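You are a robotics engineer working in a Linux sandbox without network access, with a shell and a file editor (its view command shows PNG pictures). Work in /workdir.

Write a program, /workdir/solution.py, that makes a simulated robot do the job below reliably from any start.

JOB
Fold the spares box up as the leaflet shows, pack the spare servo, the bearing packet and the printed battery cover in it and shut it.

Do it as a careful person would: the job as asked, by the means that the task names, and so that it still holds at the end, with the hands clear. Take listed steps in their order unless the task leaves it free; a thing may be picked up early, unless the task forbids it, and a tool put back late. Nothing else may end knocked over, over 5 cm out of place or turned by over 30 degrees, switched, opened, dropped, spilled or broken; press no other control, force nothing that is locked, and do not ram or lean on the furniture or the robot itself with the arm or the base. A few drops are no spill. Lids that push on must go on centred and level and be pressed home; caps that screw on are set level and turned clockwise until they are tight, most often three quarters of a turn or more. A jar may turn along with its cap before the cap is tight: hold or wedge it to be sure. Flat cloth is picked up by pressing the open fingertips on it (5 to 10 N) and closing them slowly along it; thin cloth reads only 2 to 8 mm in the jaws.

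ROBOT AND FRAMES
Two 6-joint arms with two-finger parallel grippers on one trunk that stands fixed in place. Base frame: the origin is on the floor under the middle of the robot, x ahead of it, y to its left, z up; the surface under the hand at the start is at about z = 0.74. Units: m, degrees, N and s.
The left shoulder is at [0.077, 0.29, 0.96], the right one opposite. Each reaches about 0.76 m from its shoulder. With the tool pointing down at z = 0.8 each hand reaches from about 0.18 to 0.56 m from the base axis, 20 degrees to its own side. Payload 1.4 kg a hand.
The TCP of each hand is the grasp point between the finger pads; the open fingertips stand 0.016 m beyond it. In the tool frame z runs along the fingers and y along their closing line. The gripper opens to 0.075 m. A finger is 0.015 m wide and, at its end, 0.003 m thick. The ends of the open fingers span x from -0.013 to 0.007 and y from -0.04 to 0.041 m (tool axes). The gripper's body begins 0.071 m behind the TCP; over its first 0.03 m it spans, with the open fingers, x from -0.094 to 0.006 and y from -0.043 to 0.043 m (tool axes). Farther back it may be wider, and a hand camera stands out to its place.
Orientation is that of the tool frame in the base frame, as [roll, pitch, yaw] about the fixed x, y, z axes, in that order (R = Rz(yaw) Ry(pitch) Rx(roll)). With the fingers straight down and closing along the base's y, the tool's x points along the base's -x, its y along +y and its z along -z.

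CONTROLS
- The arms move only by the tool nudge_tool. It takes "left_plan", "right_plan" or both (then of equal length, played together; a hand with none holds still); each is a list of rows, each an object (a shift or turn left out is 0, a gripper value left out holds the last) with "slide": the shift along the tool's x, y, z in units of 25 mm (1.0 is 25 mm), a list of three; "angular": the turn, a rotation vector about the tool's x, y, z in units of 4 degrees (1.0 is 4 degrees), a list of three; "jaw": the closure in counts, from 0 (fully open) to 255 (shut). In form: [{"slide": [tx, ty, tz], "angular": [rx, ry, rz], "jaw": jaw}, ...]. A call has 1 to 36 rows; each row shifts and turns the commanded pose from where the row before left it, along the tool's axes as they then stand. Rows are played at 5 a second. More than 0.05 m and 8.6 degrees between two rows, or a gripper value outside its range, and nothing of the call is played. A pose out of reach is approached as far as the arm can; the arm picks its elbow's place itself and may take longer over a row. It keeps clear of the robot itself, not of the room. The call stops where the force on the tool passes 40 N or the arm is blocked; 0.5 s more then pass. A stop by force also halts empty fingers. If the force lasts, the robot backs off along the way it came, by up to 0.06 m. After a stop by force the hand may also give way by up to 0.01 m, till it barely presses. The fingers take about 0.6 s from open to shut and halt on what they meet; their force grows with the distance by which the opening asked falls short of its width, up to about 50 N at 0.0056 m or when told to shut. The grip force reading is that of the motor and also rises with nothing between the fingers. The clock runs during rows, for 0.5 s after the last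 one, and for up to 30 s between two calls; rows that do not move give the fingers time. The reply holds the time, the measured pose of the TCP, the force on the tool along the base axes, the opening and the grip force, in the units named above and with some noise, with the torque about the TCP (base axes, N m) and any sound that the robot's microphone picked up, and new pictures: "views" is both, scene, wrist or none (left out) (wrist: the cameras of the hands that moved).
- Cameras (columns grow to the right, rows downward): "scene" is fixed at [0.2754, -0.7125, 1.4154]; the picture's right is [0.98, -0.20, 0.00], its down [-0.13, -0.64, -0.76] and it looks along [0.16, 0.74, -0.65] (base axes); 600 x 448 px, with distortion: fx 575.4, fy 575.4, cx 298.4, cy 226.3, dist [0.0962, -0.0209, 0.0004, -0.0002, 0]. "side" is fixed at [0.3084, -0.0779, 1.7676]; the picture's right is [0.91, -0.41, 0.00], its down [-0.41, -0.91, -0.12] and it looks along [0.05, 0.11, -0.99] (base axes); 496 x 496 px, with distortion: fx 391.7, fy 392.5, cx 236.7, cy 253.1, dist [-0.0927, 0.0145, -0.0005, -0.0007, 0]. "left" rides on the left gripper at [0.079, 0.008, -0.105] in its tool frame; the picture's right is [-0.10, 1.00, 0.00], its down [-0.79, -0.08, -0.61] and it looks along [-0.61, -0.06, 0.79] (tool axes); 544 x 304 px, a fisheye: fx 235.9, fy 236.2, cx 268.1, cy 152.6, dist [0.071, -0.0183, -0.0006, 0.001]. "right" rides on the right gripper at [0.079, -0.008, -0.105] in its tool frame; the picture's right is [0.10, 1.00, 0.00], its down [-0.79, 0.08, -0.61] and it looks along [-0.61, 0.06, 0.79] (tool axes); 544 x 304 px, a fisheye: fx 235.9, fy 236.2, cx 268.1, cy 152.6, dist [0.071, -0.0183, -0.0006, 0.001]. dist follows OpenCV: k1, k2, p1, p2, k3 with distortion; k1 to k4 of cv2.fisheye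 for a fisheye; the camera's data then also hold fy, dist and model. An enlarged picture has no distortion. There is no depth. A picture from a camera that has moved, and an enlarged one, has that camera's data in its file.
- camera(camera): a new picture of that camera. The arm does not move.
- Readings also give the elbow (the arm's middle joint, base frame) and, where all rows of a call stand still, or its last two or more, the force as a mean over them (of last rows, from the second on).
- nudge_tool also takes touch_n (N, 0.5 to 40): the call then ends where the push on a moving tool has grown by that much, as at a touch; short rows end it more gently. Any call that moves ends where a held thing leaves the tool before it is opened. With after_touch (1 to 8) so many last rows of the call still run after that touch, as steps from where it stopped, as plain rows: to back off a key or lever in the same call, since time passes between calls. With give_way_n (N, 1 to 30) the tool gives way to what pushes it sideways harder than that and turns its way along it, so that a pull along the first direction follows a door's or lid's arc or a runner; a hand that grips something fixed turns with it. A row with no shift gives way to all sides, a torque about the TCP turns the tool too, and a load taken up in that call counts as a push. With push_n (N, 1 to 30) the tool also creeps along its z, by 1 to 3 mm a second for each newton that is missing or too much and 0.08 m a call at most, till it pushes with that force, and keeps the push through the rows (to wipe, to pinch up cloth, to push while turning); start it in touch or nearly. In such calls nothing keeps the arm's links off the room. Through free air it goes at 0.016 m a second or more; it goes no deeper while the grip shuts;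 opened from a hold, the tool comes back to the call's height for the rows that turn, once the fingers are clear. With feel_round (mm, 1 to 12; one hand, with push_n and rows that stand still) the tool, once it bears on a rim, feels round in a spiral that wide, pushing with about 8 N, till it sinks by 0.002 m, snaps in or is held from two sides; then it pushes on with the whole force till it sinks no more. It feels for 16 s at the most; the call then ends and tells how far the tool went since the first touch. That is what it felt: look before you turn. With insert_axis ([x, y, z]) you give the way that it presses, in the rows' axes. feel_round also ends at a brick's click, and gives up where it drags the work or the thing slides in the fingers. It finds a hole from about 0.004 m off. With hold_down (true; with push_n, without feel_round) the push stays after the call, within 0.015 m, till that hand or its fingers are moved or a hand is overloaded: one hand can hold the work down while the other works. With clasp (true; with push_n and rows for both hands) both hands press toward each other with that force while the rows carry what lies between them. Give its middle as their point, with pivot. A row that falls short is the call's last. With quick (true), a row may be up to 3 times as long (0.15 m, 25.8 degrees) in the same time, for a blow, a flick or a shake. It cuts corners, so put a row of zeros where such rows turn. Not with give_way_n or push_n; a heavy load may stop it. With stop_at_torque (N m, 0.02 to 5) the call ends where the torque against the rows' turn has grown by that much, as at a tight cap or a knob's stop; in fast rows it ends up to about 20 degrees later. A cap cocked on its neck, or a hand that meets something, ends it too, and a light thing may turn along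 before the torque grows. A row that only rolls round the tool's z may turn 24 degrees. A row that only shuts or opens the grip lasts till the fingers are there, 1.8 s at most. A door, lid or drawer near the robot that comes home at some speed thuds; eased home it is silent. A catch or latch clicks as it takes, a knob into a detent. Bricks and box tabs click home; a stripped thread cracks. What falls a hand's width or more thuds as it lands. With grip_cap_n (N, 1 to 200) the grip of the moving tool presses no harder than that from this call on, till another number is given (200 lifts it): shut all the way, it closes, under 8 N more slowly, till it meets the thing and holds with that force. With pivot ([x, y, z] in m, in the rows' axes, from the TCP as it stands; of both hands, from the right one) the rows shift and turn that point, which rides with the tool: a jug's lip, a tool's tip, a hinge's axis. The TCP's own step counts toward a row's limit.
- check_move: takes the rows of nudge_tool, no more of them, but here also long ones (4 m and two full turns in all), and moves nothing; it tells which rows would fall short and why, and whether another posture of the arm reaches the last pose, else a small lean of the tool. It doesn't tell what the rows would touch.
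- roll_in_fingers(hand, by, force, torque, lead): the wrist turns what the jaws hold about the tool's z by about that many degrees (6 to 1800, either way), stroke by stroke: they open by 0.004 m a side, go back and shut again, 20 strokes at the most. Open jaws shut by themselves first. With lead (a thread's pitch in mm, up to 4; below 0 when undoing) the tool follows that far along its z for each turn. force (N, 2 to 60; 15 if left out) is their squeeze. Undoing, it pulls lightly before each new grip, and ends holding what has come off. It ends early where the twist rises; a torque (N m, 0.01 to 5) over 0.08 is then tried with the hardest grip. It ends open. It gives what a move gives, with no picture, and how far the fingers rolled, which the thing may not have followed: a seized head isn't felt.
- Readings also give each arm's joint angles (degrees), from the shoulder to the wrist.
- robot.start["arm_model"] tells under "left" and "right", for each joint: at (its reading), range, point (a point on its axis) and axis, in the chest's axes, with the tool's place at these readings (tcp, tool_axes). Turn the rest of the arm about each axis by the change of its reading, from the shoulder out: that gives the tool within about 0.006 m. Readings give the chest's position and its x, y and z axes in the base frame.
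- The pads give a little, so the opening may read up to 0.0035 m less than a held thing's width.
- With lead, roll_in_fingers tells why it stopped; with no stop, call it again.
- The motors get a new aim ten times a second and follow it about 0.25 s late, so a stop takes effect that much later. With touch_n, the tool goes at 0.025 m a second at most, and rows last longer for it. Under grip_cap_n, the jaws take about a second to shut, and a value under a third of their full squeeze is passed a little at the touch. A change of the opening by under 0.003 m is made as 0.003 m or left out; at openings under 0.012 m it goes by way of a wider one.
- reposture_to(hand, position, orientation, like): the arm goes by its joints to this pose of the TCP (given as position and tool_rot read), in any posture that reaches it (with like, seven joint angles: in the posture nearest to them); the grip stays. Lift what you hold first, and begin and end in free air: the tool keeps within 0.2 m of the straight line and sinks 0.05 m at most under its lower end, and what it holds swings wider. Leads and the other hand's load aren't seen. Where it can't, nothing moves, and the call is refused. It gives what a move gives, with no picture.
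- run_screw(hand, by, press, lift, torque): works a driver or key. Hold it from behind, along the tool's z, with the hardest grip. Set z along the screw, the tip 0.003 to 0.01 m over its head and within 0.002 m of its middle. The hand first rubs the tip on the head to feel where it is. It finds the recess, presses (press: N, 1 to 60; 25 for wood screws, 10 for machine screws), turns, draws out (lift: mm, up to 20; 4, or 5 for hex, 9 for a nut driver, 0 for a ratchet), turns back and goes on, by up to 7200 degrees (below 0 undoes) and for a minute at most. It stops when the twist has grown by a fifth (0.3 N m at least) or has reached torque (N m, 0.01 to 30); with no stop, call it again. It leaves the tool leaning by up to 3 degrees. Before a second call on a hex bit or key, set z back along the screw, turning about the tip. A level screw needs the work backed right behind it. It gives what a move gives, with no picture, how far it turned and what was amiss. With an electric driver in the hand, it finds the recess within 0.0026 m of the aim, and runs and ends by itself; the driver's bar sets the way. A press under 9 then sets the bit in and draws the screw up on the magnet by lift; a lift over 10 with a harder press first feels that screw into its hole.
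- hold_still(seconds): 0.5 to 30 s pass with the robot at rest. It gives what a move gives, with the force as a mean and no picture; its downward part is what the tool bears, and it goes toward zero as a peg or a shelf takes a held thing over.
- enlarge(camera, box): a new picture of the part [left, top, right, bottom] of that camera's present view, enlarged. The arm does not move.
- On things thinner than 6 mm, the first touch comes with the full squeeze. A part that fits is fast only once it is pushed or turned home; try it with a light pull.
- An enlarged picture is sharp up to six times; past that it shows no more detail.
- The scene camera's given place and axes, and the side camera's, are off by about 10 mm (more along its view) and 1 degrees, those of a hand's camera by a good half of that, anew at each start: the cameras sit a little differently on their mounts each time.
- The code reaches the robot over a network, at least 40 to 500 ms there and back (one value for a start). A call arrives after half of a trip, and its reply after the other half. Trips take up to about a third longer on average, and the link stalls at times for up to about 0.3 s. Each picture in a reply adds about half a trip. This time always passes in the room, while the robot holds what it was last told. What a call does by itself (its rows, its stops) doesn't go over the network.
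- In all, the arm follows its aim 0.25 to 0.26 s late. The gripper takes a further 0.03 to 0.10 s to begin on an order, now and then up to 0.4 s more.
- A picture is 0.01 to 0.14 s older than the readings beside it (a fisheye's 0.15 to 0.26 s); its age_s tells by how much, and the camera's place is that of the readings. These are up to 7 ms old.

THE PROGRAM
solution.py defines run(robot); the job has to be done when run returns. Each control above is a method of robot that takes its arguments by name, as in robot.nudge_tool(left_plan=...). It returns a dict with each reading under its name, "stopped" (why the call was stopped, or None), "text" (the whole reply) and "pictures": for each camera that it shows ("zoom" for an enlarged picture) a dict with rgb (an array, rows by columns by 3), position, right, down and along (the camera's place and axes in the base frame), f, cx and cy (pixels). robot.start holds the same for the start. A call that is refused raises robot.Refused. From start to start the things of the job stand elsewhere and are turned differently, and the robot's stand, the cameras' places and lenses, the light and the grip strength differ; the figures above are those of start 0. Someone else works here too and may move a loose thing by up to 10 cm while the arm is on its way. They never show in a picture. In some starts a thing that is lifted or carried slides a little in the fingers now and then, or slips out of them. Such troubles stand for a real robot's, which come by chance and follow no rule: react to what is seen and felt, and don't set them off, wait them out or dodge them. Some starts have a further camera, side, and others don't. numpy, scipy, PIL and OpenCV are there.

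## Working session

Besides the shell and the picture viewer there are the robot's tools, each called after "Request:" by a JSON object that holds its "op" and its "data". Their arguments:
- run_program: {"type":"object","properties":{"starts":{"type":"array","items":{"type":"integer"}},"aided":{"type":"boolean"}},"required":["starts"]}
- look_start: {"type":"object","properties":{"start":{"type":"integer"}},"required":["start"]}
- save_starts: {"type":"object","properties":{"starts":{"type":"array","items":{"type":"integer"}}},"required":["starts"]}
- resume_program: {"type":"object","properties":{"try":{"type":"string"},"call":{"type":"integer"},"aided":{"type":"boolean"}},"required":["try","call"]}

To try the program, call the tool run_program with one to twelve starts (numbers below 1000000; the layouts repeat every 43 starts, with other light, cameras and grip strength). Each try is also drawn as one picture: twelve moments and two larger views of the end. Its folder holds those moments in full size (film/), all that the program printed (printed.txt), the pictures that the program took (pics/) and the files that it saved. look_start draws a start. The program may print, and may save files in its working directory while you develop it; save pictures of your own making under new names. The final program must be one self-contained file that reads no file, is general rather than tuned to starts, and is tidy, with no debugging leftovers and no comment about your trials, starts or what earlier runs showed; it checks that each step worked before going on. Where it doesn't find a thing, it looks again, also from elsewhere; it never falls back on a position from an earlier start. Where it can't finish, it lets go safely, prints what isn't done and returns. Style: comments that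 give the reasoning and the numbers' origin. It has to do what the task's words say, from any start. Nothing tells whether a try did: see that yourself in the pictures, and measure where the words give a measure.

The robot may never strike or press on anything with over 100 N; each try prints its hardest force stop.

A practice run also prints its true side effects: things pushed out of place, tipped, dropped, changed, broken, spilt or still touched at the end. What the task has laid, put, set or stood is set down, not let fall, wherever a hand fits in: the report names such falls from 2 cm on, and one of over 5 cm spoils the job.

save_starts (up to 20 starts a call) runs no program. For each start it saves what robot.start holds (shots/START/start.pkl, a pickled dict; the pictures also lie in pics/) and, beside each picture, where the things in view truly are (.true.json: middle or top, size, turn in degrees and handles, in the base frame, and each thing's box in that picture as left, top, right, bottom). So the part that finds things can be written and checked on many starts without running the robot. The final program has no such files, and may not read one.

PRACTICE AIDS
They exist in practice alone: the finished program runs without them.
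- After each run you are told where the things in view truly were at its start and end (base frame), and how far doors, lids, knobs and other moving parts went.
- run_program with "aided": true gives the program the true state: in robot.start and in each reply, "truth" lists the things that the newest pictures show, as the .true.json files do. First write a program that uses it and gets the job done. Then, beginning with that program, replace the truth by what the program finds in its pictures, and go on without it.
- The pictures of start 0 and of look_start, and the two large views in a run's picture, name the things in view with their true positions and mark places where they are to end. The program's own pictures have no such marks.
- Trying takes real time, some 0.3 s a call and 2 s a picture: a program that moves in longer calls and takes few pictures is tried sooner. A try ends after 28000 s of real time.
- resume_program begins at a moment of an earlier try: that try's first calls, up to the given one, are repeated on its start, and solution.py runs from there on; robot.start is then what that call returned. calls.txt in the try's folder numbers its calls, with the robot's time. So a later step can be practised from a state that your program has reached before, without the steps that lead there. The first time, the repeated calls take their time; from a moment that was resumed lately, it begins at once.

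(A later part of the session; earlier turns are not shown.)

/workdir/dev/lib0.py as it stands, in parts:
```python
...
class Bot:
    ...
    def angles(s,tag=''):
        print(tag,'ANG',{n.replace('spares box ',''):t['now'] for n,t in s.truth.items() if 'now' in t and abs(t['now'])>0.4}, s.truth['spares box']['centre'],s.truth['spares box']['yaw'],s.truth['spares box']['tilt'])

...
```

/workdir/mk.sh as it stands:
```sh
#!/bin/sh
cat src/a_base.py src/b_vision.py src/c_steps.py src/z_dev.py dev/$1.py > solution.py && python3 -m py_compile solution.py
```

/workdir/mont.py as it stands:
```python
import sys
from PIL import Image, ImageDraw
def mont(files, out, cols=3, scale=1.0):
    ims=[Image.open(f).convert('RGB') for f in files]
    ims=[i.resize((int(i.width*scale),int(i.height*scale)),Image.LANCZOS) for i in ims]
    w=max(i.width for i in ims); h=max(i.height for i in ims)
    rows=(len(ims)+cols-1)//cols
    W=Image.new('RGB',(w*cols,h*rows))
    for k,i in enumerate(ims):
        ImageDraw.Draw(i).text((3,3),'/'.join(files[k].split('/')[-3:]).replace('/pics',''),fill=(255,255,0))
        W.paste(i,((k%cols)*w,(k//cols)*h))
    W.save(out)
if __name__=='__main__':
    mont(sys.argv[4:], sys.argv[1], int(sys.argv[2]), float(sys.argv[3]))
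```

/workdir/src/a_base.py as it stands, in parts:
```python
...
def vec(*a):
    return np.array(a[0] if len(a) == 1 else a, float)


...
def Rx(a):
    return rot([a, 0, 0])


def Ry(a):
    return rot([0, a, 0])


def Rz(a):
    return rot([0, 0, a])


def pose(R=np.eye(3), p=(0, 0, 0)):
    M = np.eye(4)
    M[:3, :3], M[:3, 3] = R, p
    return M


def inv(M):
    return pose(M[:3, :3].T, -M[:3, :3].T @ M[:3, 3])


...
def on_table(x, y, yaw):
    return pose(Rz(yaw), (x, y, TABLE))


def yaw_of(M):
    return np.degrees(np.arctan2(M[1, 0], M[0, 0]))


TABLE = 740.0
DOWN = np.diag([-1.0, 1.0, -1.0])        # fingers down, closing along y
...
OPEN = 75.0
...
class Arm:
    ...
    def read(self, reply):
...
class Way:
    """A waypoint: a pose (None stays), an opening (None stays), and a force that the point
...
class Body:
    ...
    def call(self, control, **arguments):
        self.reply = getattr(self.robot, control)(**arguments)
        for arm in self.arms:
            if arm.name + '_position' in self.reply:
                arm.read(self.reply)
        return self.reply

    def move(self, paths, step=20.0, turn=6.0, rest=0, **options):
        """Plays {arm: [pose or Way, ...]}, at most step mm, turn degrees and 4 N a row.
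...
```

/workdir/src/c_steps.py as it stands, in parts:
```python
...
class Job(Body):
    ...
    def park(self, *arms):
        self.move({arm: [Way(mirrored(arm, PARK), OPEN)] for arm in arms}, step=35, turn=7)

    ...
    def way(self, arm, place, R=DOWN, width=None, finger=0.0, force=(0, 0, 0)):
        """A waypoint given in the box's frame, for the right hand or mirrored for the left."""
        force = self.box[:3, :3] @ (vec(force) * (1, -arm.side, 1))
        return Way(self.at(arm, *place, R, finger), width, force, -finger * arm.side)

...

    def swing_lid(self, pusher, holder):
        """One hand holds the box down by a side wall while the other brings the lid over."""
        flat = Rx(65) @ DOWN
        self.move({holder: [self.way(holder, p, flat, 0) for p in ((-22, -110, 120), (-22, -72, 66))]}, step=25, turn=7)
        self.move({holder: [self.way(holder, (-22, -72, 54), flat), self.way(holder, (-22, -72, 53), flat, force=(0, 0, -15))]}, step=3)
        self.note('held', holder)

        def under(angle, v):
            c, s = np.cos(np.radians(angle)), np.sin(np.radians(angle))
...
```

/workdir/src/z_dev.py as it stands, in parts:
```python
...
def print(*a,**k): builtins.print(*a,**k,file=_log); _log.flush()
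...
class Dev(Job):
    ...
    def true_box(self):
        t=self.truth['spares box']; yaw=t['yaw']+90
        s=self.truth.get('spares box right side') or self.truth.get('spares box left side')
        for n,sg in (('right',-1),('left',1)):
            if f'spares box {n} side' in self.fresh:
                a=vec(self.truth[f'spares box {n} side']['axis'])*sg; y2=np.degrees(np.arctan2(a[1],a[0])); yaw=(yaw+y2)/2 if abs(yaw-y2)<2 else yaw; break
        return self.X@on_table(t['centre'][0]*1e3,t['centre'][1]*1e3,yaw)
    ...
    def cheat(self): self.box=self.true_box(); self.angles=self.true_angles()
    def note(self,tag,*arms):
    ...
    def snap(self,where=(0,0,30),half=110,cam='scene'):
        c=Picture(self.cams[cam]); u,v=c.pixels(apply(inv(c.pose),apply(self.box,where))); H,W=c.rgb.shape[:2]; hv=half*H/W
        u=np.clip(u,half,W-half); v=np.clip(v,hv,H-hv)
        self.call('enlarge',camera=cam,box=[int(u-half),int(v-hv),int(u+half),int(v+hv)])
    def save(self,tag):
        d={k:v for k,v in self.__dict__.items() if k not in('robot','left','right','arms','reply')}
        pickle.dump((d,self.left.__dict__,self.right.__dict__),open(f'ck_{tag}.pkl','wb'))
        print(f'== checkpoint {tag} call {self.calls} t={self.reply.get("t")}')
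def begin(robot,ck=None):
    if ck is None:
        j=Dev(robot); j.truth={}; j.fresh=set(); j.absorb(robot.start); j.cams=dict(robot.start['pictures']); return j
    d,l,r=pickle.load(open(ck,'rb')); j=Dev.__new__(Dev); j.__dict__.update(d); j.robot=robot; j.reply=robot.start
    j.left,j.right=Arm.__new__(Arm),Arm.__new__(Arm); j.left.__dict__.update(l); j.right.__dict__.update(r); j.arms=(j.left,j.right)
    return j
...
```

View /tmp/a.png

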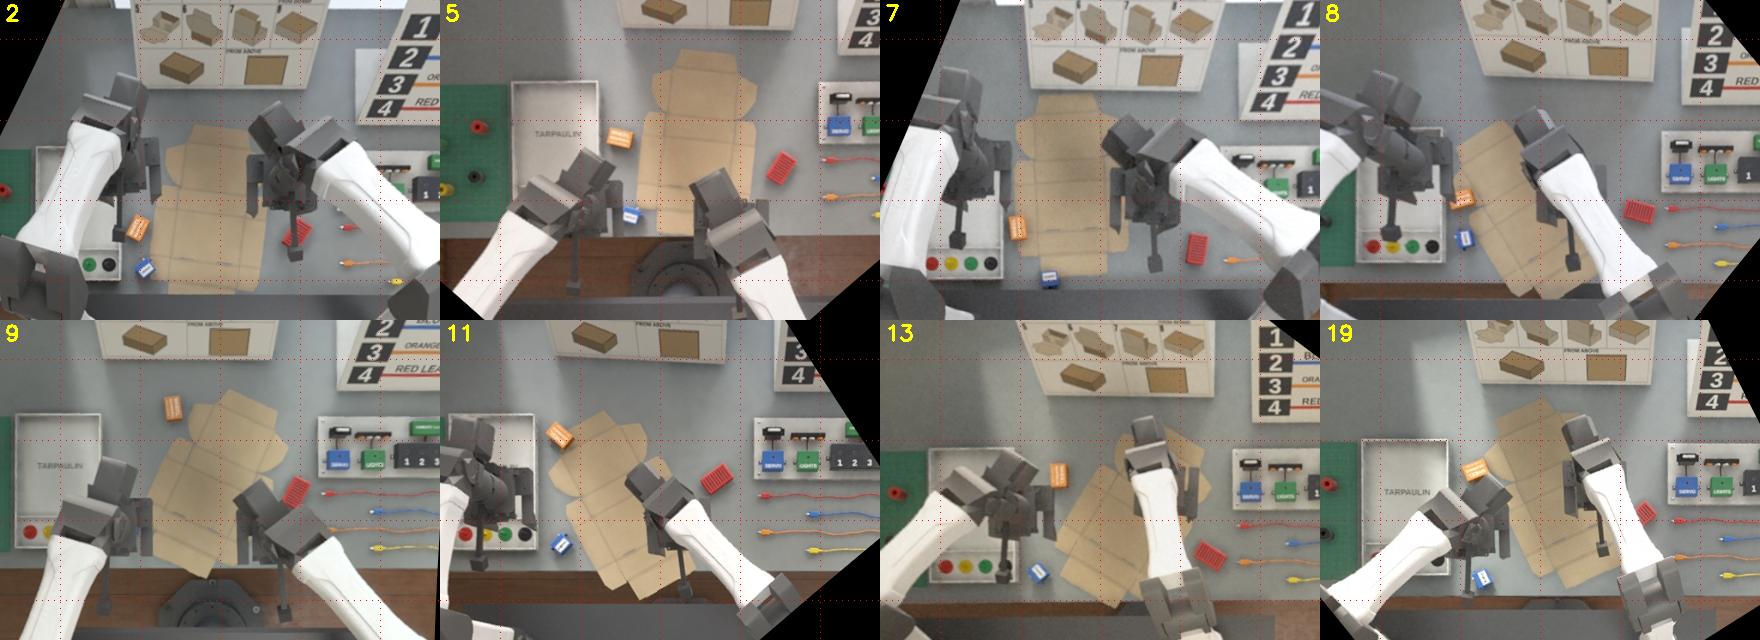

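```bash
cd /workdir
cat > dev/x11.py <<'EOF'
def experiment(robot):
    j=begin(robot,'/workdir/runs/042_start6/ck_open.pkl'); L,R=j.arms; j.quiet='fr in top Lbe Lfe Ls Rbe Rfe Rs'.split()
    j.cheat()
    for name,arm,W,v,turn,lean in (('printed battery cover',R,44,-47,0,10),('spare servo',L,41,48,0,-10),('bearing packet',L,56,0,-90,0)):
        t=j.truth[name]; yaw=t['yaw']+(90 if name[0]=='p' else 0)+turn; M=j.X@on_table(t['centre'][0]*1e3,t['centre'][1]*1e3,yaw)
        x,y=M[:2,3]; base=np.degrees(np.arctan2(y-290*arm.side,x-77)); yaw=(yaw_of(M)-base+90)%180-90+base
        print(name,x,y,yaw,t)
        Rg=Rz(yaw)@DOWN
        j.move({arm:[Way(pose(Rg,(x,y,TABLE+110)),OPEN)]},step=30,turn=7,rest=3,views='wrist')
        j.move({arm:[pose(Rg,(x,y,TABLE+40))]},step=20,rest=3,views='wrist')
        j.call('enlarge',camera=arm.name,box=[170,80,370,200])
        j.move({arm:[pose(Rg,(x,y,TABLE+5))]},step=8,rest=1)
        j.move({arm:[Way(width=0)]},rest=5,grip_cap_n=15); j.note('grip',arm)
        j.move({arm:[pose(Rg,(x,y,TABLE+80))]},step=15); j.note('lift',arm)
        Rp=Rx(-lean)@Rz(turn)@DOWN
        def over(z,w=None): return Way(j.box@pose(Rp,(3,v+(z-5)*np.tan(np.radians(lean))*(z<80),z)),w)
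        j.move({arm:[over(82)]},step=20,rest=1)
        j.move({arm:[over(55),over(20)]},step=10)
        j.move({arm:[over(6+abs(lean)*0.4)]},step=4,rest=1); j.note('down',arm)
        w=arm.width+7
        j.move({arm:[Way(width=w)]},rest=3); j.note('open',arm)
        j.move({arm:[over(60),over(100)]},step=12); j.park(arm)
        t=j.truth[name]; print('   placed',inv(j.true_box())@j.X@np.r_[vec(t['centre'])*1e3,1],t['yaw']-j.truth['spares box']['yaw'],t['tilt'])
    j.snap((0,0,30),90); j.note('packed'); j.save('packed')
EOF
./mk.sh x11
```

```text
(no output)
```

Request:
{"op": "resume_program", "data": {"try": "042_start6", "call": 219, "aided": true}}

```text
start 6: the program ran to its end; ended at 641 s after 37 calls; force stops 0; side effects: none; picture: runs/043_start6/film.png
truly, at the start (base frame, m): spares box middle [0.373, 0.037, 0.741], turned -91.0 degrees; spare servo middle [0.334, 0.242, 0.75], turned -49.0 degrees; spares box inside top [0.374, 0.037, 0.742], turned -91.0 degrees; bearing packet middle [0.511, 0.222, 0.749], turned 95.0 degrees; printed battery cover middle [0.392, -0.167, 0.749], turned 151.0 degrees; spares box right front ear middle [0.281, -0.074, 0.741], turned to -0.0 degrees (shut 90.0, open 0.0); spares box left side middle [0.375, 0.15, 0.741], turned to -0.0 degrees (shut 90.0, open 0.0); spares box left front ear middle [0.286, 0.152, 0.741], turned to -0.0 degrees (shut 90.0, open 0.0); spares box right side middle [0.37, -0.076, 0.741], turned to -0.0 degrees (shut 90.0, open 0.0); spares box front wall middle [0.284, 0.039, 0.741], turned to -0.0 degrees (shut 90.0, open 0.0); spares box wall top middle [0.254, 0.04, 0.741], turned to -0.0 degrees (shut 90.0, open 0.0); spares box inner wall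 middle [0.225, 0.04, 0.741], turned to -0.0 degrees (shut 90.0, open 0.0); spares box left back ear middle [0.464, 0.148, 0.741], turned to 0.0 degrees (shut 90.0, open 0.0); white tray middle [0.465, 0.405, 0.758], turned -90.0 degrees; spares box right back ear middle [0.459, -0.077, 0.741], turned to 0.0 degrees (shut 90.0, open 0.0); orange plug middle [0.345, -0.262, 0.746], turned -90.0 degrees
truly, at the end (base frame, m): spares box middle [0.389, 0.008, 0.741], turned -90.0 degrees; spare servo middle [0.392, 0.055, 0.752], turned 0.0 degrees; spares box inside top [0.39, 0.008, 0.742], turned -90.0 degrees; bearing packet middle [0.391, 0.011, 0.751], turned 0.0 degrees; printed battery cover middle [0.39, -0.036, 0.751], turned 90.0 degrees; orange plug middle [0.345, -0.262, 0.746], turned -90.0 degrees; yellow plug middle [0.3, -0.382, 0.746], turned -90.0 degrees; red plug middle [0.435, -0.262, 0.746], turned -90.0 degrees; blue plug middle [0.39, -0.382, 0.746], turned -90.0 degrees; spares box left side middle [0.389, 0.093, 0.768], turned to 91.2 degrees (shut 90.0, open 0.0); spares box right side middle [0.389, -0.079, 0.768], turned to 89.2 degrees (shut 90.0, open 0.0); spares box left front ear middle [0.329, 0.064, 0.767], turned to 89.6 degrees (shut 90.0, open 0.0); white tray middle [0.465, 0.405, 0.758], turned -90.0 degrees; spares box wall top middle [0.329, 0.007, 0.795], turned to 89.8 degrees (shut 90.0, open 0.0); spares box left back ear middle [0.449, 0.064, 0.767], turned to 89.4 degrees (shut 90.0, open 0.0); spares box right back ear middle [0.449, -0.05, 0.768], turned to 89.6 degrees (shut 90.0, open 0.0)
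truly, parts that move: spares box right front ear turns from 90 (shut) to 0 (open) degrees: -0 at the start, -0 to -0 on the way, -0 at the end; spares box left side turns from 90 (shut) to 0 (open) degrees: -0 at the start, -0 to 91.3 on the way, 91.2 at the end; spares box left front ear turns from 90 (shut) to 0 (open) degrees: -0 at the start, -0 to 89.6 on the way, 89.6 at the end; spares box right side turns from 90 (shut) to 0 (open) degrees: -0 at the start, -0 to 89.2 on the way, 89.2 at the end; spares box front wall turns from 90 (shut) to 0 (open) degrees: -0 at the start, -0 to 89.5 on the way, 89.5 at the end; spares box wall top turns from 90 (shut) to 0 (open) degrees: -0 at the start, -0 to 89.8 on the way, 89.8 at the end; spares box inner wall turns from 90 (shut) to 0 (open) degrees: -0 at the start, -0 to 89.4 on the way, 89.4 at the end; spares box left back ear turns from 90 (shut) to 0 (open) degrees: 0 at the start, 0 to 91 on the way, 89.4 at the end
```

```bash
cd /workdir && ./lg 230; ls runs/043*/pics; python3 mont.py /tmp/a.png 2 1 runs/043*/pics/*zoom.png
```

```text
# runs/043_start6
printed battery cover 440.2867768745832 -174.3323517457963 59.2670599463367 {'name': 'printed battery cover', 'centre': [0.456, -0.169, 0.749], 'size': [0.044, 0.072, 0.018], 'yaw': 150.0, 'tilt': 0, 'foot_top_z': [0.74, 0.758]}
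224 grip       bk=30 Lw?=94 Rw=95 | dbox[0. 0. 0.] z0 t0 | R[  62.6 -176.9   -0.4] lag[ 4. -0.  5.  0. -0. -0.] w44 g15 F[-1. -1.  0.]
225 lift       bk=30 Lw?=94 Rw=95 | dbox[0. 0. 0.] z0 t0 | R[  64.6 -177.9   77.7] lag[ 2.  1.  2.  0. -1. -0.] w44 g14 F[-3. -1. -1.]
228 down       bk=30 Lw=94 Rw=95 | dbox[0. 0. 0.] z0 t0 | R[  0.1 -45.7   7.5] lag[ 3. -0.  2.  0. -1.  0.] w44 g15 F[0. 1. 1.]
229 open       bk=30 Lw=94 Rw=95 | dbox[0. 0. 0.] z0 t0 | R[  0.1 -45.9   6.5] lag[ 3. -0.  3. -0. -0.  0.] w51 g0 F[0. 2. 1.]
   placed [  1. -44.  11.   1.] 180.0 0
spare servo 323.55421668779513 238.1946284533634 -49.73294005366324 {'name': 'spare servo', 'centre': [0.334, 0.242, 0.75], 'size': [0.054, 0.041, 0.02], 'yaw': -49.0, 'tilt': 0, 'foot_top_z': [0.74, 0.76]}
236 grip       bk?=30 Lw?=94 Rw?=95 | dbox[0. 0. 0.] z0 t0 | L[-57.3 234.9   1. ] lag[ 2. -1.  4. -0. -1.  1.] w40 g14 F[-1. -0.  3.]
237 lift       bk?=30 Lw=94 Rw?=95 | dbox[0. 0. 0.] z0 t0 | L[-53.2 234.2  78.6] lag[-2. -0.  1.  0.  0.  1.] w40 g15 F[ 2. -0. -2.]
240 down       bk=30 Lw=94 Rw?=95 | dbox[0. 0. 0.] z0 t0 | L[ 2.6 47.6  7.7] lag[ 0. -1.  2.  0. -0. -0.] w40 g15 F[ 0. -0. -1.]
241 open       bk=30 Lw=94 Rw?=95 | dbox[0. 0. 0.] z0 t0 | L[ 2.8 48.5  7.3] lag[ 0. -1.  3. -0. -0. -0.] w47 g0 F[-0.  0.  0.]
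   placed [ 3. 47. 12.  1.] 90.0 0
bearing packet 500.2838973073171 215.93210415530166 4.267059946336753 {'name': 'bearing packet', 'centre': [0.511, 0.222, 0.749], 'size': [0.056, 0.038, 0.018], 'yaw': 95.0, 'tilt': 0, 'foot_top_z': [0.74, 0.758]}
248 grip       bk=30 Lw=94 Rw?=95 | dbox[0. 0. 0.] z0 t0 | L[121.  213.6  -1.5] lag[ 1.  0.  6. -0. -0. -0.] w56 g11 F[2. 0. 3.]
249 lift       bk=30 Lw=94 Rw?=95 | dbox[0. 0. 0.] z0 t0 | L[121.7 212.9  74.9] lag[ 0.  1.  5. -0. -0. -0.] w56 g11 F[ 4. -0. -2.]
252 down       bk=30 Lw=94 Rw?=95 | dbox[0. 0. 0.] z0 t0 | L[2.5 0.7 3.8] lag[ 1. -1.  2. -0. -0.  0.] w56 g12 F[0. 1. 2.]
253 open       bk=30 Lw=94 Rw?=95 | dbox[0. 0. 0.] z0 t0 | L[2.7 0.4 3.6] lag[ 0. -0.  2.  0.  0.  0.] w63 g0 F[0. 0. 1.]
   placed [ 2.  3. 11.  1.] 90.0 0
256 packed     bk?=30 Lw?=94 Rw?=95 | dbox[0. 0. 0.] z0 t0
== checkpoint packed call 256 t=None
275_zoom.json
275_zoom.png
276_right.json
276_right.png
277_right.json
277_right.png
278_zoom.json
278_zoom.png
289_left.json
289_left.png
290_left.json
290_left.png
291_zoom.json
291_zoom.png
301_left.json
301_left.png
302_left.json
302_left.png
304_zoom.json
304_zoom.png
314_zoom.json
314_zoom.png
```

View /tmp/a.png

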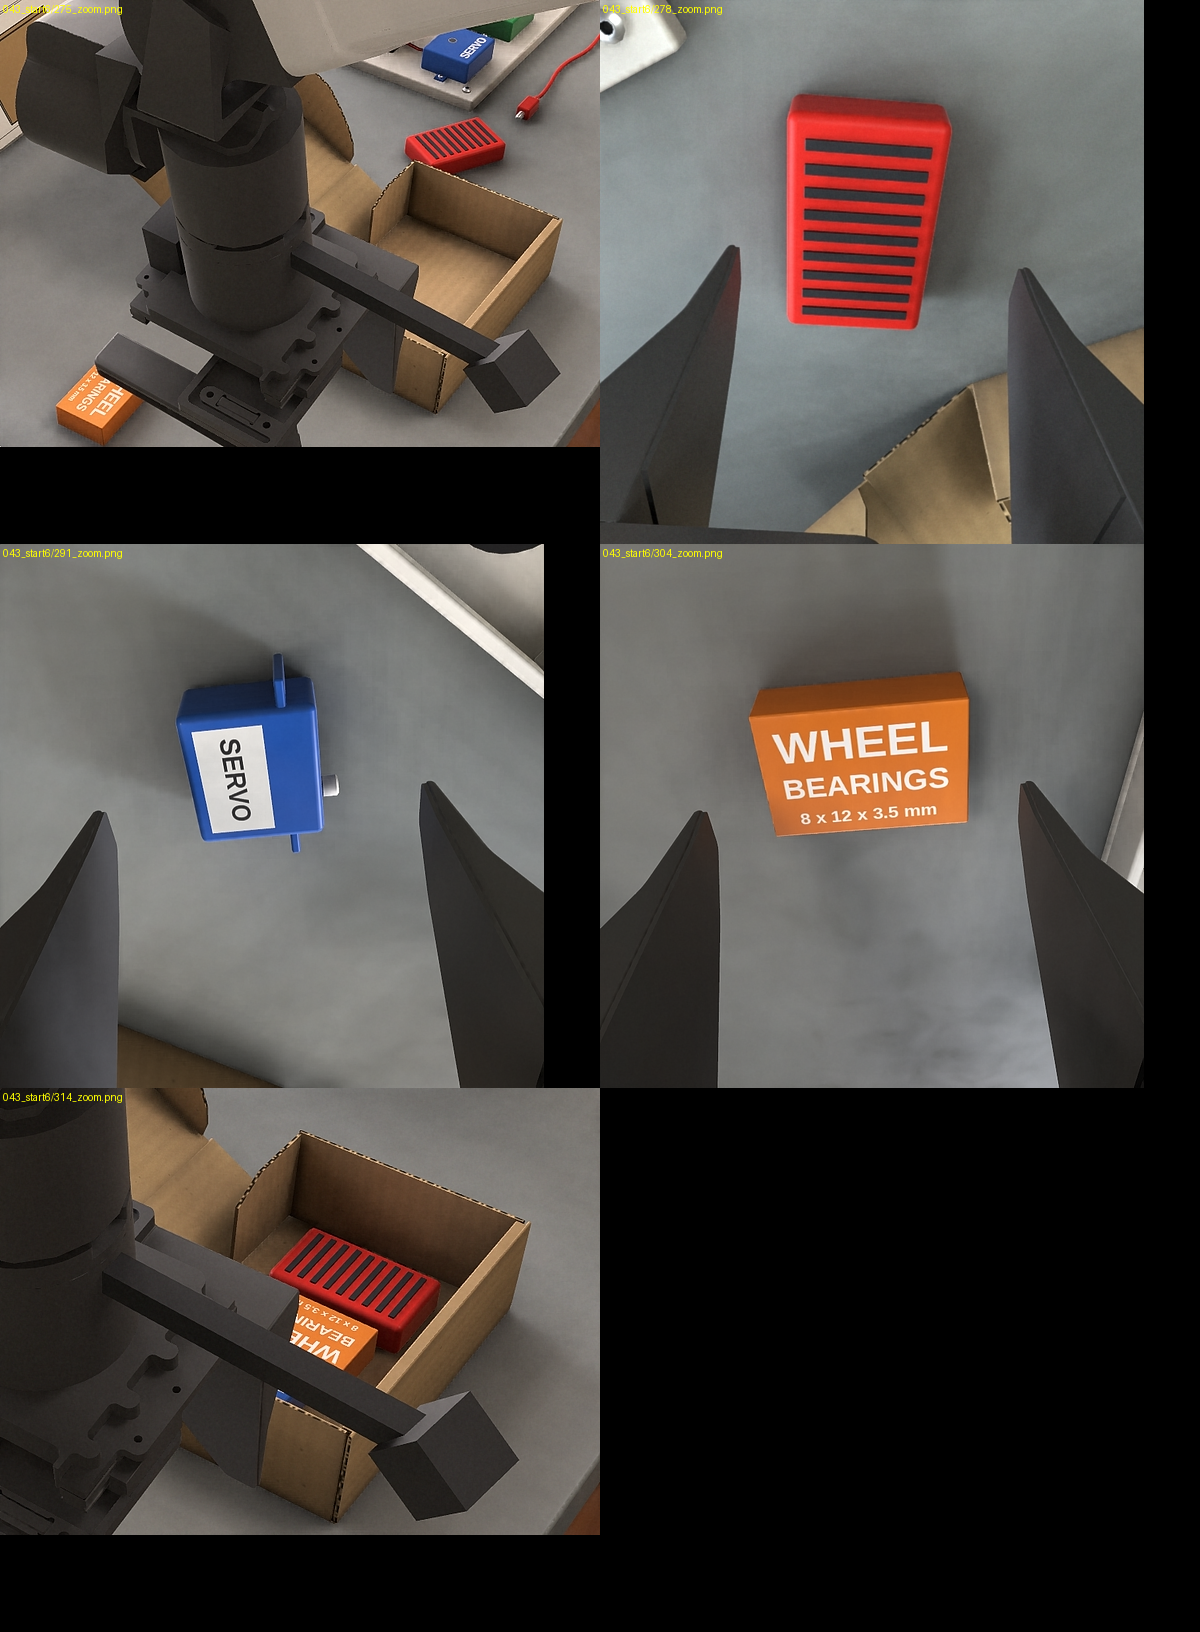

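```bash
cd /workdir
python3 - <<'EOF'
s=open('src/c_steps.py').read()
a=s.index("    def swing_lid")
s=s[:a]+'''    def swing_lid(self, pusher, holder, leave=50):
        """One hand holds the box down by a side wall while the other brings the lid over."""
        flat = Rx(65) @ DOWN
        self.move({holder: [self.way(holder, p, flat, 0) for p in ((-28, -110, 120), (-28, -74, 66))]}, step=25, turn=7)
        self.move({holder: [self.way(holder, (-28, -74, 54), flat), self.way(holder, (-28, -74, 53), flat, force=(0, 0, -15))]}, step=3)
        self.note('held', holder)

        def under(angle, v):
            c, s = np.cos(np.radians(angle)), np.sin(np.radians(angle))
            radius = np.interp(angle, (17, 90), (160, 150))
            return self.way(pusher, (62 + radius * c, v, radius * s), Rz(np.interp(angle, (17, 60), (0, 10))) @ Rx(60) @ DOWN, 0)

        def behind(rise):
            c, s = np.cos(np.radians(rise)), np.sin(np.radians(rise))
            off, radius = 2.5 + 4.5 * s, np.interp(rise, (45, 80), (86, 100))
            R = Rz(10 * s) @ Rx(np.interp(rise, (0, 60), (35, 60))) @ DOWN
            return self.way(pusher, (62 - radius * c + off * s, -35, 54.8 + radius * s + off * c), R,
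                            force=(-1, 0, -np.interp(rise, (0, 60, 90), (2, 1.5, 0))))

        self.move({pusher: [under(40, -150), under(17, -110)]}, step=25, turn=7)
        self.move({pusher: [under(17, -66)]}, step=8)
        self.move({pusher: [under(a, np.interp(a, (30, 75), (-66, -40))) for a in np.linspace(25, 75, 6)]}, step=8)
        self.note('chain', pusher)
        self.move({pusher: [behind(a) for a in np.linspace(90, leave, 7)]}, step=6)
        self.note('rise', pusher, holder)
        self.move({holder: [self.way(holder, (-28, -76, 57), flat)]}, step=3, rest=1)
        self.note('lifted', pusher, holder)
        self.move({holder: [self.way(holder, p, flat) for p in ((-30, -100, 66), (-40, -150, 110))]}, step=10)
        self.note('let', pusher)
        for rise in (35, 20, 2):
            self.move({pusher: [behind(rise + 7), behind(rise)]}, step=6)
            self.note(f'rise {rise}', pusher)

    def tuck_flap(self, pusher, holder):
        """Bends the flap round the front wall's edge till its end drops in behind the wall."""
        R = Ry(-20) @ Rx(25) @ Rz(90) @ DOWN

        def on_flap(rise, droop, force=1.0, radius=32, off=2.5):
            along = vec(-np.cos(np.radians(droop)), 0, -np.sin(np.radians(droop)))
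            out = vec(along[2], 0, -along[0])
            hinge = vec(62 - 116.5 * np.cos(np.radians(rise)), -40, 54.8 + 116.5 * np.sin(np.radians(rise)))
            return self.way(pusher, hinge + radius * along + off * out + (0, 0, 2.5), R, 0,
                            force=-force * (4.5 * out + np.interp(droop, (20, 50), (0, 1.5)) * along))

        self.move({pusher: [self.way(pusher, (-80, -100, 130), R, 0), on_flap(1, 0, 0, off=15)]}, step=25, turn=7)
        self.move({pusher: [on_flap(1, 0, 0)]}, step=3)
        self.note('on flap', pusher)
        S = Rx(30) @ Rz(90) @ DOWN
        self.move({holder: [pose(p=(0, 0, 30)) @ holder.aim, self.way(holder, (54, -45, 90), S), self.way(holder, (54, -45, 68), S)]}, step=15, turn=7)
        self.note('moved', holder)
        self.move({holder: [self.way(holder, (54, -45, 58), S), self.way(holder, (54, -45, 58), S, force=(-4, 0, -12))]}, step=3)
        self.note('braced', holder)
        for rise, droop in ((2, 18), (3.5, 35), (6, 50), (10, 60), (15, 66), (20, 68), (25, 70), (25, 78), (25, 85), (18, 85), (12, 85)):
            self.move({pusher: [on_flap(rise, droop)]}, step=3, rest=1)
            self.note(f'{rise} {droop}', pusher)
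            if rise in (10, 20, 18): self.snap((-40, 0, 60), 70)
        self.move({pusher: [on_flap(12, 85, 0, off=12), self.way(pusher, (-75, -40, 110), R), self.way(pusher, (-42, -30, 100), R)]}, step=8)
        self.note('free', pusher)
        self.move({pusher: [self.way(pusher, (-42, -30, 58), R), self.way(pusher, (-42, -30, 58), R, force=(0, 0, -8))]}, step=4, rest=2)
        self.note('pressed', pusher)
        self.rise(holder, height=110)
        self.note('B off', pusher)
        self.rise(pusher, height=110)
        self.note('A off', pusher)
'''
open('src/c_steps.py','w').write(s)
EOF
cat > dev/x12.py <<'EOF'
def experiment(robot):
    j=begin(robot,'/workdir/runs/043_start6/ck_packed.pkl'); L,R=j.arms; j.quiet='fr in top Lbe Lfe Ls Rbe Rfe Rs'.split()
    j.cheat(); j.swing_lid(R,L,55); j.save('down')
    j.cheat(); j.tuck_flap(L,R); j.park(L,R); j.call('hold_still',seconds=10); j.snap((0,0,30),90); j.note('end')
EOF
./mk.sh x12
```

```text
(no output)
```

Request:
{"op": "resume_program", "data": {"try": "043_start6", "call": 256, "aided": true}}

```text
start 6: the program ran to its end; ended at 731 s after 36 calls; force stops 0; side effects: spares box on the floor; picture: runs/044_start6/film.png
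truly, at the start (base frame, m): spares box middle [0.373, 0.037, 0.741], turned -91.0 degrees; spare servo middle [0.334, 0.242, 0.75], turned -49.0 degrees; spares box inside top [0.374, 0.037, 0.742], turned -91.0 degrees; bearing packet middle [0.511, 0.222, 0.749], turned 95.0 degrees; printed battery cover middle [0.392, -0.167, 0.749], turned 151.0 degrees; spares box right front ear middle [0.281, -0.074, 0.741], turned to -0.0 degrees (shut 90.0, open 0.0); spares box left side middle [0.375, 0.15, 0.741], turned to -0.0 degrees (shut 90.0, open 0.0); spares box left front ear middle [0.286, 0.152, 0.741], turned to -0.0 degrees (shut 90.0, open 0.0); spares box right side middle [0.37, -0.076, 0.741], turned to -0.0 degrees (shut 90.0, open 0.0); spares box front wall middle [0.284, 0.039, 0.741], turned to -0.0 degrees (shut 90.0, open 0.0); spares box wall top middle [0.254, 0.04, 0.741], turned to -0.0 degrees (shut 90.0, open 0.0); spares box inner wall middle [0.225, 0.04, 0.741], turned to -0.0 degrees (shut 90.0, open 0.0); spares box left back ear middle [0.464, 0.148, 0.741], turned to 0.0 degrees (shut 90.0, open 0.0); white tray middle [0.465, 0.405, 0.758], turned -90.0 degrees; spares box right back ear middle [0.459, -0.077, 0.741], turned to 0.0 degrees (shut 90.0, open 0.0); orange plug middle [0.345, -0.262, 0.746], turned -90.0 degrees
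truly, at the end (base frame, m): spares box middle [0.232, 0.065, 0.046], turned -73.0 degrees; spare servo middle [0.393, 0.147, 0.012], turned -120.0 degrees; spares box inside top [0.234, 0.066, 0.046], turned -73.0 degrees; bearing packet middle [0.294, 0.065, 0.028], turned -167.0 degrees; printed battery cover middle [0.263, 0.019, 0.045], turned 119.0 degrees; orange plug middle [0.345, -0.262, 0.746], turned -90.0 degrees; yellow plug middle [0.3, -0.382, 0.746], turned -90.0 degrees; red plug middle [0.435, -0.262, 0.746], turned -90.0 degrees; blue plug middle [0.39, -0.382, 0.746], turned -90.0 degrees; white tray middle [0.465, 0.405, 0.758], turned -90.0 degrees; black strap reel middle [0.4, 0.6, 0.755], turned -90.0 degrees; test board middle [0.55, -0.495, 0.768], turned -90.0 degrees; red strap reel middle [0.52, 0.59, 0.755], turned -90.0 degrees
truly, parts that move: spares box right front ear turns from 90 (shut) to 0 (open) degrees: -0 at the start, -0 to -0 on the way, -0 at the end; spares box left side turns from 90 (shut) to 0 (open) degrees: -0 at the start, -0 to 91.4 on the way, 91.4 at the end; spares box left front ear turns from 90 (shut) to 0 (open) degrees: -0 at the start, -0 to 89.6 on the way, 89.6 at the end; spares box right side turns from 90 (shut) to 0 (open) degrees: -0 at the start, -0 to 89.2 on the way, 89.2 at the end; spares box front wall turns from 90 (shut) to 0 (open) degrees: -0 at the start, -0 to 89.5 on the way, 89.5 at the end; spares box wall top turns from 90 (shut) to 0 (open) degrees: -0 at the start, -0 to 89.8 on the way, 89.8 at the end; spares box inner wall turns from 90 (shut) to 0 (open) degrees: -0 at the start, -0 to -0 on the way, -0 at the end; spares box left back ear turns from 90 (shut) to 0 (open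) degrees: 0 at the start, 0 to 90 on the way, 90 at the end
```

```bash
cd /workdir && ./lg 230; python3 mont.py /tmp/a.png 2 0.8 $(ls runs/044*/pics/*zoom.png | tail -4)
```

```text
# runs/044_start6
258 held       bk=30 Lw=94 Rw?=95 | dbox[  0.9 -11.    1.1] z0 t0 | L[-33.5 103.   -0. ] lag[  6. -17.  53. -11.  -1.  -2.] w0 g40 F[1. 2. 5.]
261 chain      bk=74 Lw=94 lid=6 Rw=95 | dbox[ 6.  -2.1  7. ] z0 t0 | R[ 89.3 -49.  144. ] lag[ 1. -0.  3. -0. -0. -0.] w0 g40 F[ 7. -1.  0.]
262 rise       bk=80 Lw=94 lid=5 Rw=95 | dbox[-71.1  -9.1 -20.8] z0 t0 | R[ 83.9   3.8 123.2] lag[ 7.  1.  9.  1. -1.  0.] w0 g40 F[ 3.  0. -1.] | L[ -1.9 107.6   0.1] lag[  6. -17.  53. -11.  -0.  -2.] w0 g40 F[1. 2. 5.]
263 lifted     bk=80 Lw=94 lid=5 Rw=95 | dbox[-71.1  -9.1 -20.8] z0 t0 | R[ 83.8   3.8 123.2] lag[ 7.  1.  9.  1. -1.  0.] w0 g40 F[ 3. -0. -1.] | L[ 4.7 96.6 50.7] lag[ 4. -3.  6. -1. -1. -0.] w0 g40 F[-0. -0. -1.]
264 let        bk=80 Lw=94 lid=5 Rw=95 | dbox[-71.1  -9.1 -21.1] z0 t0 | R[ 83.7   4.2 123.2] lag[ 7.  1.  9.  1. -1.  0.] w0 g40 F[ 2. -0. -2.]
265 rise 35    bk=90 Lw=94 lid=5 Rw=95 | dbox[-71.1  -9.1 -21.1] z0 t0 | R[ 64.8  -4.6 100.1] lag[ 7.  3.  8.  1. -1.  0.] w0 g40 F[ 2.  0. -2.]
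266 rise 20    bk=74 Lw=94 lid=4 Rw=95 | dbox[-104.9    5.3  -27.2] z0 t0 | R[89.8 -1.3 79.3] lag[ 8.  3.  9.  1. -2. -0.] w0 g40 F[ 2.  0. -0.]
267 rise 2     bk=77 Lw=94 lid=4 Rw=95 | dbox[-104.9    5.3  -27.2] z0 t0 | R[81.4 -6.3 52.6] lag[12.  4.  8.  1. -2. -0.] w0 g40 F[ 1. -1.  2.]
== checkpoint down call 267 t=673.7
269 on flap    bk=77 Lw=94 lid=4 Rw=95 | dbox[0. 0. 0.] z0 t0 | L[-89.1  40.4  57.1] lag[ 2. -2.  5. -0. -0. -0.] w0 g40 F[1. 0. 2.]
270 moved      bk=41 Lw=94 lid=-1 fl=1 Rw=95 | dbox[-92.    4.2  17.2] z-76 t52 | R[126.4 -45.2  66.6] lag[ 3. -1.  1. -0. -0.  0.] w0 g40 F[0. 0. 1.]
   NOTE 271 None ['heard: thud, thud, thud']
271 braced     bk?=41 Lw?=94 lid?=-1 fl?=1 Rw?=95 | dbox[-51.3  53.7  44.2] z-695 t46 | R[ -21.1 -151.1   24.6] lag[ 56.  32.  33.   7. -11.  -1.] w0 g40 F[-1. -0.  1.]
   NOTE 272 None ["left hand out of reach, approached as far as the arm can: row 3 (row 3: the arm would meet the robot's body; short by 0.005 m and 1.0 degrees)"]
272 2 18       bk?=41 Lw?=94 lid?=-1 fl?=1 Rw?=95 | dbox[-51.3  53.7  44.2] z-695 t46 | L[-1.6 30.7 46.8] lag[0. 0. 0. 0. 0. 0.] w0 g40 F[0. 0. 1.]
273 3.5 35     bk?=41 Lw?=94 lid?=-1 fl?=1 Rw?=95 | dbox[-51.3  53.7  44.2] z-695 t46 | L[13.3 14.7 48.8] lag[-11.   2.  -1.   0.   2.  -0.] w0 g40 F[-0. -0. -1.]
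274 6 50       bk?=41 Lw?=94 lid?=-1 fl?=1 Rw?=95 | dbox[-51.3  53.7  44.2] z-695 t46 | L[24.9 -1.8 56.7] lag[-22.  12. -10.   3.   5.  -1.] w0 g40 F[-2.  1.  0.]
275 10 60      bk?=41 Lw?=94 lid?=-1 fl?=1 Rw?=95 | dbox[-51.3  53.7  44.2] z-695 t46 | L[30.1 -6.9 61.6] lag[-23.  13. -11.   3.   5.  -1.] w0 g40 F[-1. -1. -2.]
277 15 66      bk?=41 Lw?=94 lid?=-1 fl?=1 Rw?=95 | dbox[-51.3  53.7  44.2] z-695 t46 | L[ 36.9 -16.2  80. ] lag[-28.  18. -21.   4.   7.  -1.] w0 g40 F[-0. -1. -1.]
278 20 68      bk?=41 Lw?=94 lid?=-1 fl?=1 Rw?=95 | dbox[-51.3  53.7  44.2] z-695 t46 | L[ 42.  -18.6  88.7] lag[-30.  17. -20.   4.   7.  -1.] w0 g39 F[-0. -1. -2.]
280 25 70      bk?=41 Lw?=94 lid?=-1 fl?=1 Rw?=95 | dbox[-51.3  53.7  44.2] z-695 t46 | L[ 45.2 -22.5  98. ] lag[-30.  17. -21.   4.   7.  -1.] w0 g40 F[-0. -1. -1.]
281 25 78      bk?=41 Lw?=94 lid?=-1 fl?=1 Rw?=95 | dbox[-51.3  53.7  44.2] z-695 t46 | L[ 48.7 -25.4  94. ] lag[-30.  17. -18.   4.   7.  -1.] w0 g40 F[-2.  0.  1.]
282 25 85      bk?=41 Lw?=94 lid?=-1 fl?=1 Rw?=95 | dbox[-51.3  53.7  44.2] z-695 t46 | L[ 52.4 -31.1  96.4] lag[-32.  20. -21.   4.   8.  -1.] w0 g40 F[-1.  1. -0.]
283 18 85      bk?=41 Lw?=94 lid?=-1 fl?=1 Rw?=95 | dbox[-51.3  53.7  44.2] z-695 t46 | L[ 47.3 -26.6  81. ] lag[-31.  19. -19.   4.   7.  -1.] w0 g40 F[ 1. -1.  2.]
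285 12 85      bk?=41 Lw?=94 lid?=-1 fl?=1 Rw?=95 | dbox[-51.3  53.7  44.2] z-695 t46 | L[ 44.7 -25.9  70. ] lag[-31.  21. -20.   5.   7.  -1.] w0 g40 F[0. 0. 2.]
286 free       bk?=41 Lw?=94 lid?=-1 fl?=1 Rw?=95 | dbox[-51.3  53.7  44.2] z-695 t46 | L[ 25.2 -10.2  95.6] lag[ 1. -5.  4. -1.  0. -0.] w0 g40 F[-2.  1.  0.]
287 pressed    bk?=41 Lw?=94 lid?=-1 fl?=1 Rw?=95 | dbox[-51.3  53.7  44.2] z-695 t46 | L[10.8 21.1 31.5] lag[ 24. -31.  27.  -6.  -5.  -0.] w0 g40 F[-1. -0.  0.]
288 B off      bk?=41 Lw?=94 lid?=-1 fl?=1 Rw?=95 | dbox[-51.3  53.7  44.2] z-695 t46 | L[10.8 21.2 31.5] lag[ 24. -31.  27.  -6.  -5.  -0.] w0 g40 F[-1.  0.  1.]
289 A off      bk?=41 Lw?=94 lid?=-1 fl?=1 Rw?=95 | dbox[-51.3  53.7  44.2] z-695 t46 | L[ 27.5 -11.3 109.1] lag[-1. -4.  1. -0.  0. -0.] w0 g40 F[ 1. -1. -3.]
292 end        bk?=41 Lw?=94 lid?=-1 fl?=1 Rw?=95 | dbox[-51.3  53.7  44.2] z-695 t46
```

```bash
cd /workdir
python3 - <<'EOF'
s=open('src/c_steps.py').read()
a=s.index("    def swing_lid"); b=s.index("    def tuck_flap")
s=s[:a]+'''    def swing_lid(self, pusher, holder, leave=36):
        """One hand backs the front wall while the other brings the lid over."""
        R = Ry(-42) @ Rx(28) @ Rz(90) @ DOWN
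        self.move({holder: [self.way(holder, p, R, 0) for p in ((-70, -60, 120), (-74, 40, 75), (-74, 40, 46))]}, step=25, turn=7)
        self.move({holder: [self.way(holder, (-66, 40, 46), R)]}, step=3, rest=1)
        self.note('held', holder)

        def under(angle, v):
            c, s = np.cos(np.radians(angle)), np.sin(np.radians(angle))
            radius = np.interp(angle, (17, 90), (160, 150))
            return self.way(pusher, (62 + radius * c, v, radius * s), Rz(np.interp(angle, (17, 60), (0, 15))) @ Rx(60) @ DOWN, 0)

        def behind(rise):
            c, s = np.cos(np.radians(rise)), np.sin(np.radians(rise))
            off, radius = 2.5 + 4.5 * s, np.interp(rise, (45, 80), (86, 100))
            R = Rz(15) @ Rx(np.interp(rise, (0, 40), (40, 60))) @ DOWN
            return self.way(pusher, (62 - radius * c + off * s, -40, 54.8 + radius * s + off * c), R,
                            force=(-1, 0, -np.interp(rise, (0, 60, 90), (2, 1.5, 0))))

        self.move({pusher: [under(40, -150), under(17, -110)]}, step=25, turn=7)
        self.move({pusher: [under(17, -66)]}, step=8)
        self.move({pusher: [under(a, np.interp(a, (30, 65), (-66, -40))) for a in np.linspace(25, 75, 6)]}, step=8)
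        self.note('chain', pusher, holder)
        for a in (80, 65, 50, leave):
            self.move({pusher: [behind(a + 7), behind(a)]}, step=6)
            self.note(f'rise {a}', pusher, holder)
        self.snap((-20, 0, 60), 130)
        self.move({holder: [self.way(holder, (-74, 40, 46), R)]}, step=3, rest=1)
        self.note('lifted', pusher, holder)
        self.move({holder: [self.way(holder, p, R) for p in ((-76, -100, 55), (-76, -110, 120))]}, step=20)
        self.note('let', pusher)
        for rise in (20, 2):
            self.move({pusher: [behind(rise + 7), behind(rise)]}, step=6)
            self.note(f'rise {rise}', pusher)

'''+s[b:]
s=s.replace("R = Ry(-20) @ Rx(25) @ Rz(90) @ DOWN\n\n        def on_flap","R = Ry(-35) @ Rx(20) @ Rz(90) @ DOWN\n\n        def on_flap")
open('src/c_steps.py','w').write(s)
EOF
cat > dev/x12.py <<'EOF'
def experiment(robot):
    j=begin(robot,'/workdir/runs/043_start6/ck_packed.pkl'); L,R=j.arms; j.quiet='fr in top Lbe Lfe Ls Rbe Rfe Rs'.split()
    j.cheat(); j.swing_lid(R,L); j.save('down')
    j.cheat()
    if j.angles['lid']<75: return
    j.tuck_flap(L,R); j.park(L,R); j.call('hold_still',seconds=10); j.snap((0,0,30),90); j.note('end')
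EOF
./mk.sh x12
```

```text
(no output)
```

Request:
{"op": "resume_program", "data": {"try": "043_start6", "call": 256, "aided": true}}

```text
start 6: the program ran to its end; ended at 730 s after 39 calls; force stops 0; side effects: none; picture: runs/045_start6/film.png
truly, at the start (base frame, m): spares box middle [0.373, 0.037, 0.741], turned -91.0 degrees; spare servo middle [0.334, 0.242, 0.75], turned -49.0 degrees; spares box inside top [0.374, 0.037, 0.742], turned -91.0 degrees; bearing packet middle [0.511, 0.222, 0.749], turned 95.0 degrees; printed battery cover middle [0.392, -0.167, 0.749], turned 151.0 degrees; spares box right front ear middle [0.281, -0.074, 0.741], turned to -0.0 degrees (shut 90.0, open 0.0); spares box left side middle [0.375, 0.15, 0.741], turned to -0.0 degrees (shut 90.0, open 0.0); spares box left front ear middle [0.286, 0.152, 0.741], turned to -0.0 degrees (shut 90.0, open 0.0); spares box right side middle [0.37, -0.076, 0.741], turned to -0.0 degrees (shut 90.0, open 0.0); spares box front wall middle [0.284, 0.039, 0.741], turned to -0.0 degrees (shut 90.0, open 0.0); spares box wall top middle [0.254, 0.04, 0.741], turned to -0.0 degrees (shut 90.0, open 0.0); spares box inner wall middle [0.225, 0.04, 0.741], turned to -0.0 degrees (shut 90.0, open 0.0); spares box left back ear middle [0.464, 0.148, 0.741], turned to 0.0 degrees (shut 90.0, open 0.0); white tray middle [0.465, 0.405, 0.758], turned -90.0 degrees; spares box right back ear middle [0.459, -0.077, 0.741], turned to 0.0 degrees (shut 90.0, open 0.0); orange plug middle [0.345, -0.262, 0.746], turned -90.0 degrees
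truly, at the end (base frame, m): spares box middle [0.383, 0.028, 0.741], turned -91.0 degrees; spare servo middle [0.387, 0.075, 0.752], turned -2.0 degrees; spares box inside top [0.384, 0.028, 0.742], turned -91.0 degrees; bearing packet middle [0.385, 0.031, 0.751], turned -2.0 degrees; printed battery cover middle [0.374, -0.018, 0.751], turned 88.0 degrees; orange plug middle [0.345, -0.262, 0.746], turned -90.0 degrees; yellow plug middle [0.3, -0.382, 0.746], turned -90.0 degrees; spares box left lid wing middle [0.395, 0.108, 0.823], turned to 94.2 degrees (shut 90.0, open 0.0); red plug middle [0.435, -0.262, 0.746], turned -90.0 degrees; blue plug middle [0.39, -0.382, 0.746], turned -90.0 degrees; spares box left side middle [0.385, 0.113, 0.768], turned to 91.0 degrees (shut 90.0, open 0.0); spares box left front ear middle [0.324, 0.085, 0.767], turned to 89.6 degrees (shut 90.0, open 0.0); spares box right lid wing middle [0.392, -0.053, 0.823], turned to 94.6 degrees (shut 90.0, open 0.0); spares box lid flap middle [0.349, 0.028, 0.888], turned to 10.0 degrees (shut 90.0, open 0.0); white tray middle [0.465, 0.405, 0.758], turned -90.0 degrees; spares box right side middle [0.381, -0.059, 0.768], turned to 89.2 degrees (shut 90.0, open 0.0)
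truly, parts that move: spares box right front ear turns from 90 (shut) to 0 (open) degrees: -0 at the start, -0 to -0 on the way, -0 at the end; spares box left side turns from 90 (shut) to 0 (open) degrees: -0 at the start, -0 to 91.2 on the way, 91 at the end; spares box left front ear turns from 90 (shut) to 0 (open) degrees: -0 at the start, -0 to 91 on the way, 89.6 at the end; spares box right side turns from 90 (shut) to 0 (open) degrees: -0 at the start, -0 to 89.2 on the way, 89.2 at the end; spares box front wall turns from 90 (shut) to 0 (open) degrees: -0 at the start, -0 to 90.7 on the way, 89.5 at the end; spares box wall top turns from 90 (shut) to 0 (open) degrees: -0 at the start, -0 to 89.9 on the way, 89.9 at the end; spares box inner wall turns from 90 (shut) to 0 (open) degrees: -0 at the start, -0 to -0 on the way, -0 at the end; spares box left back ear turns from 90 (shut) to 0 (open) degrees: 0 at the start, 0 to 117.7 on the way, 96.7 at the end
```

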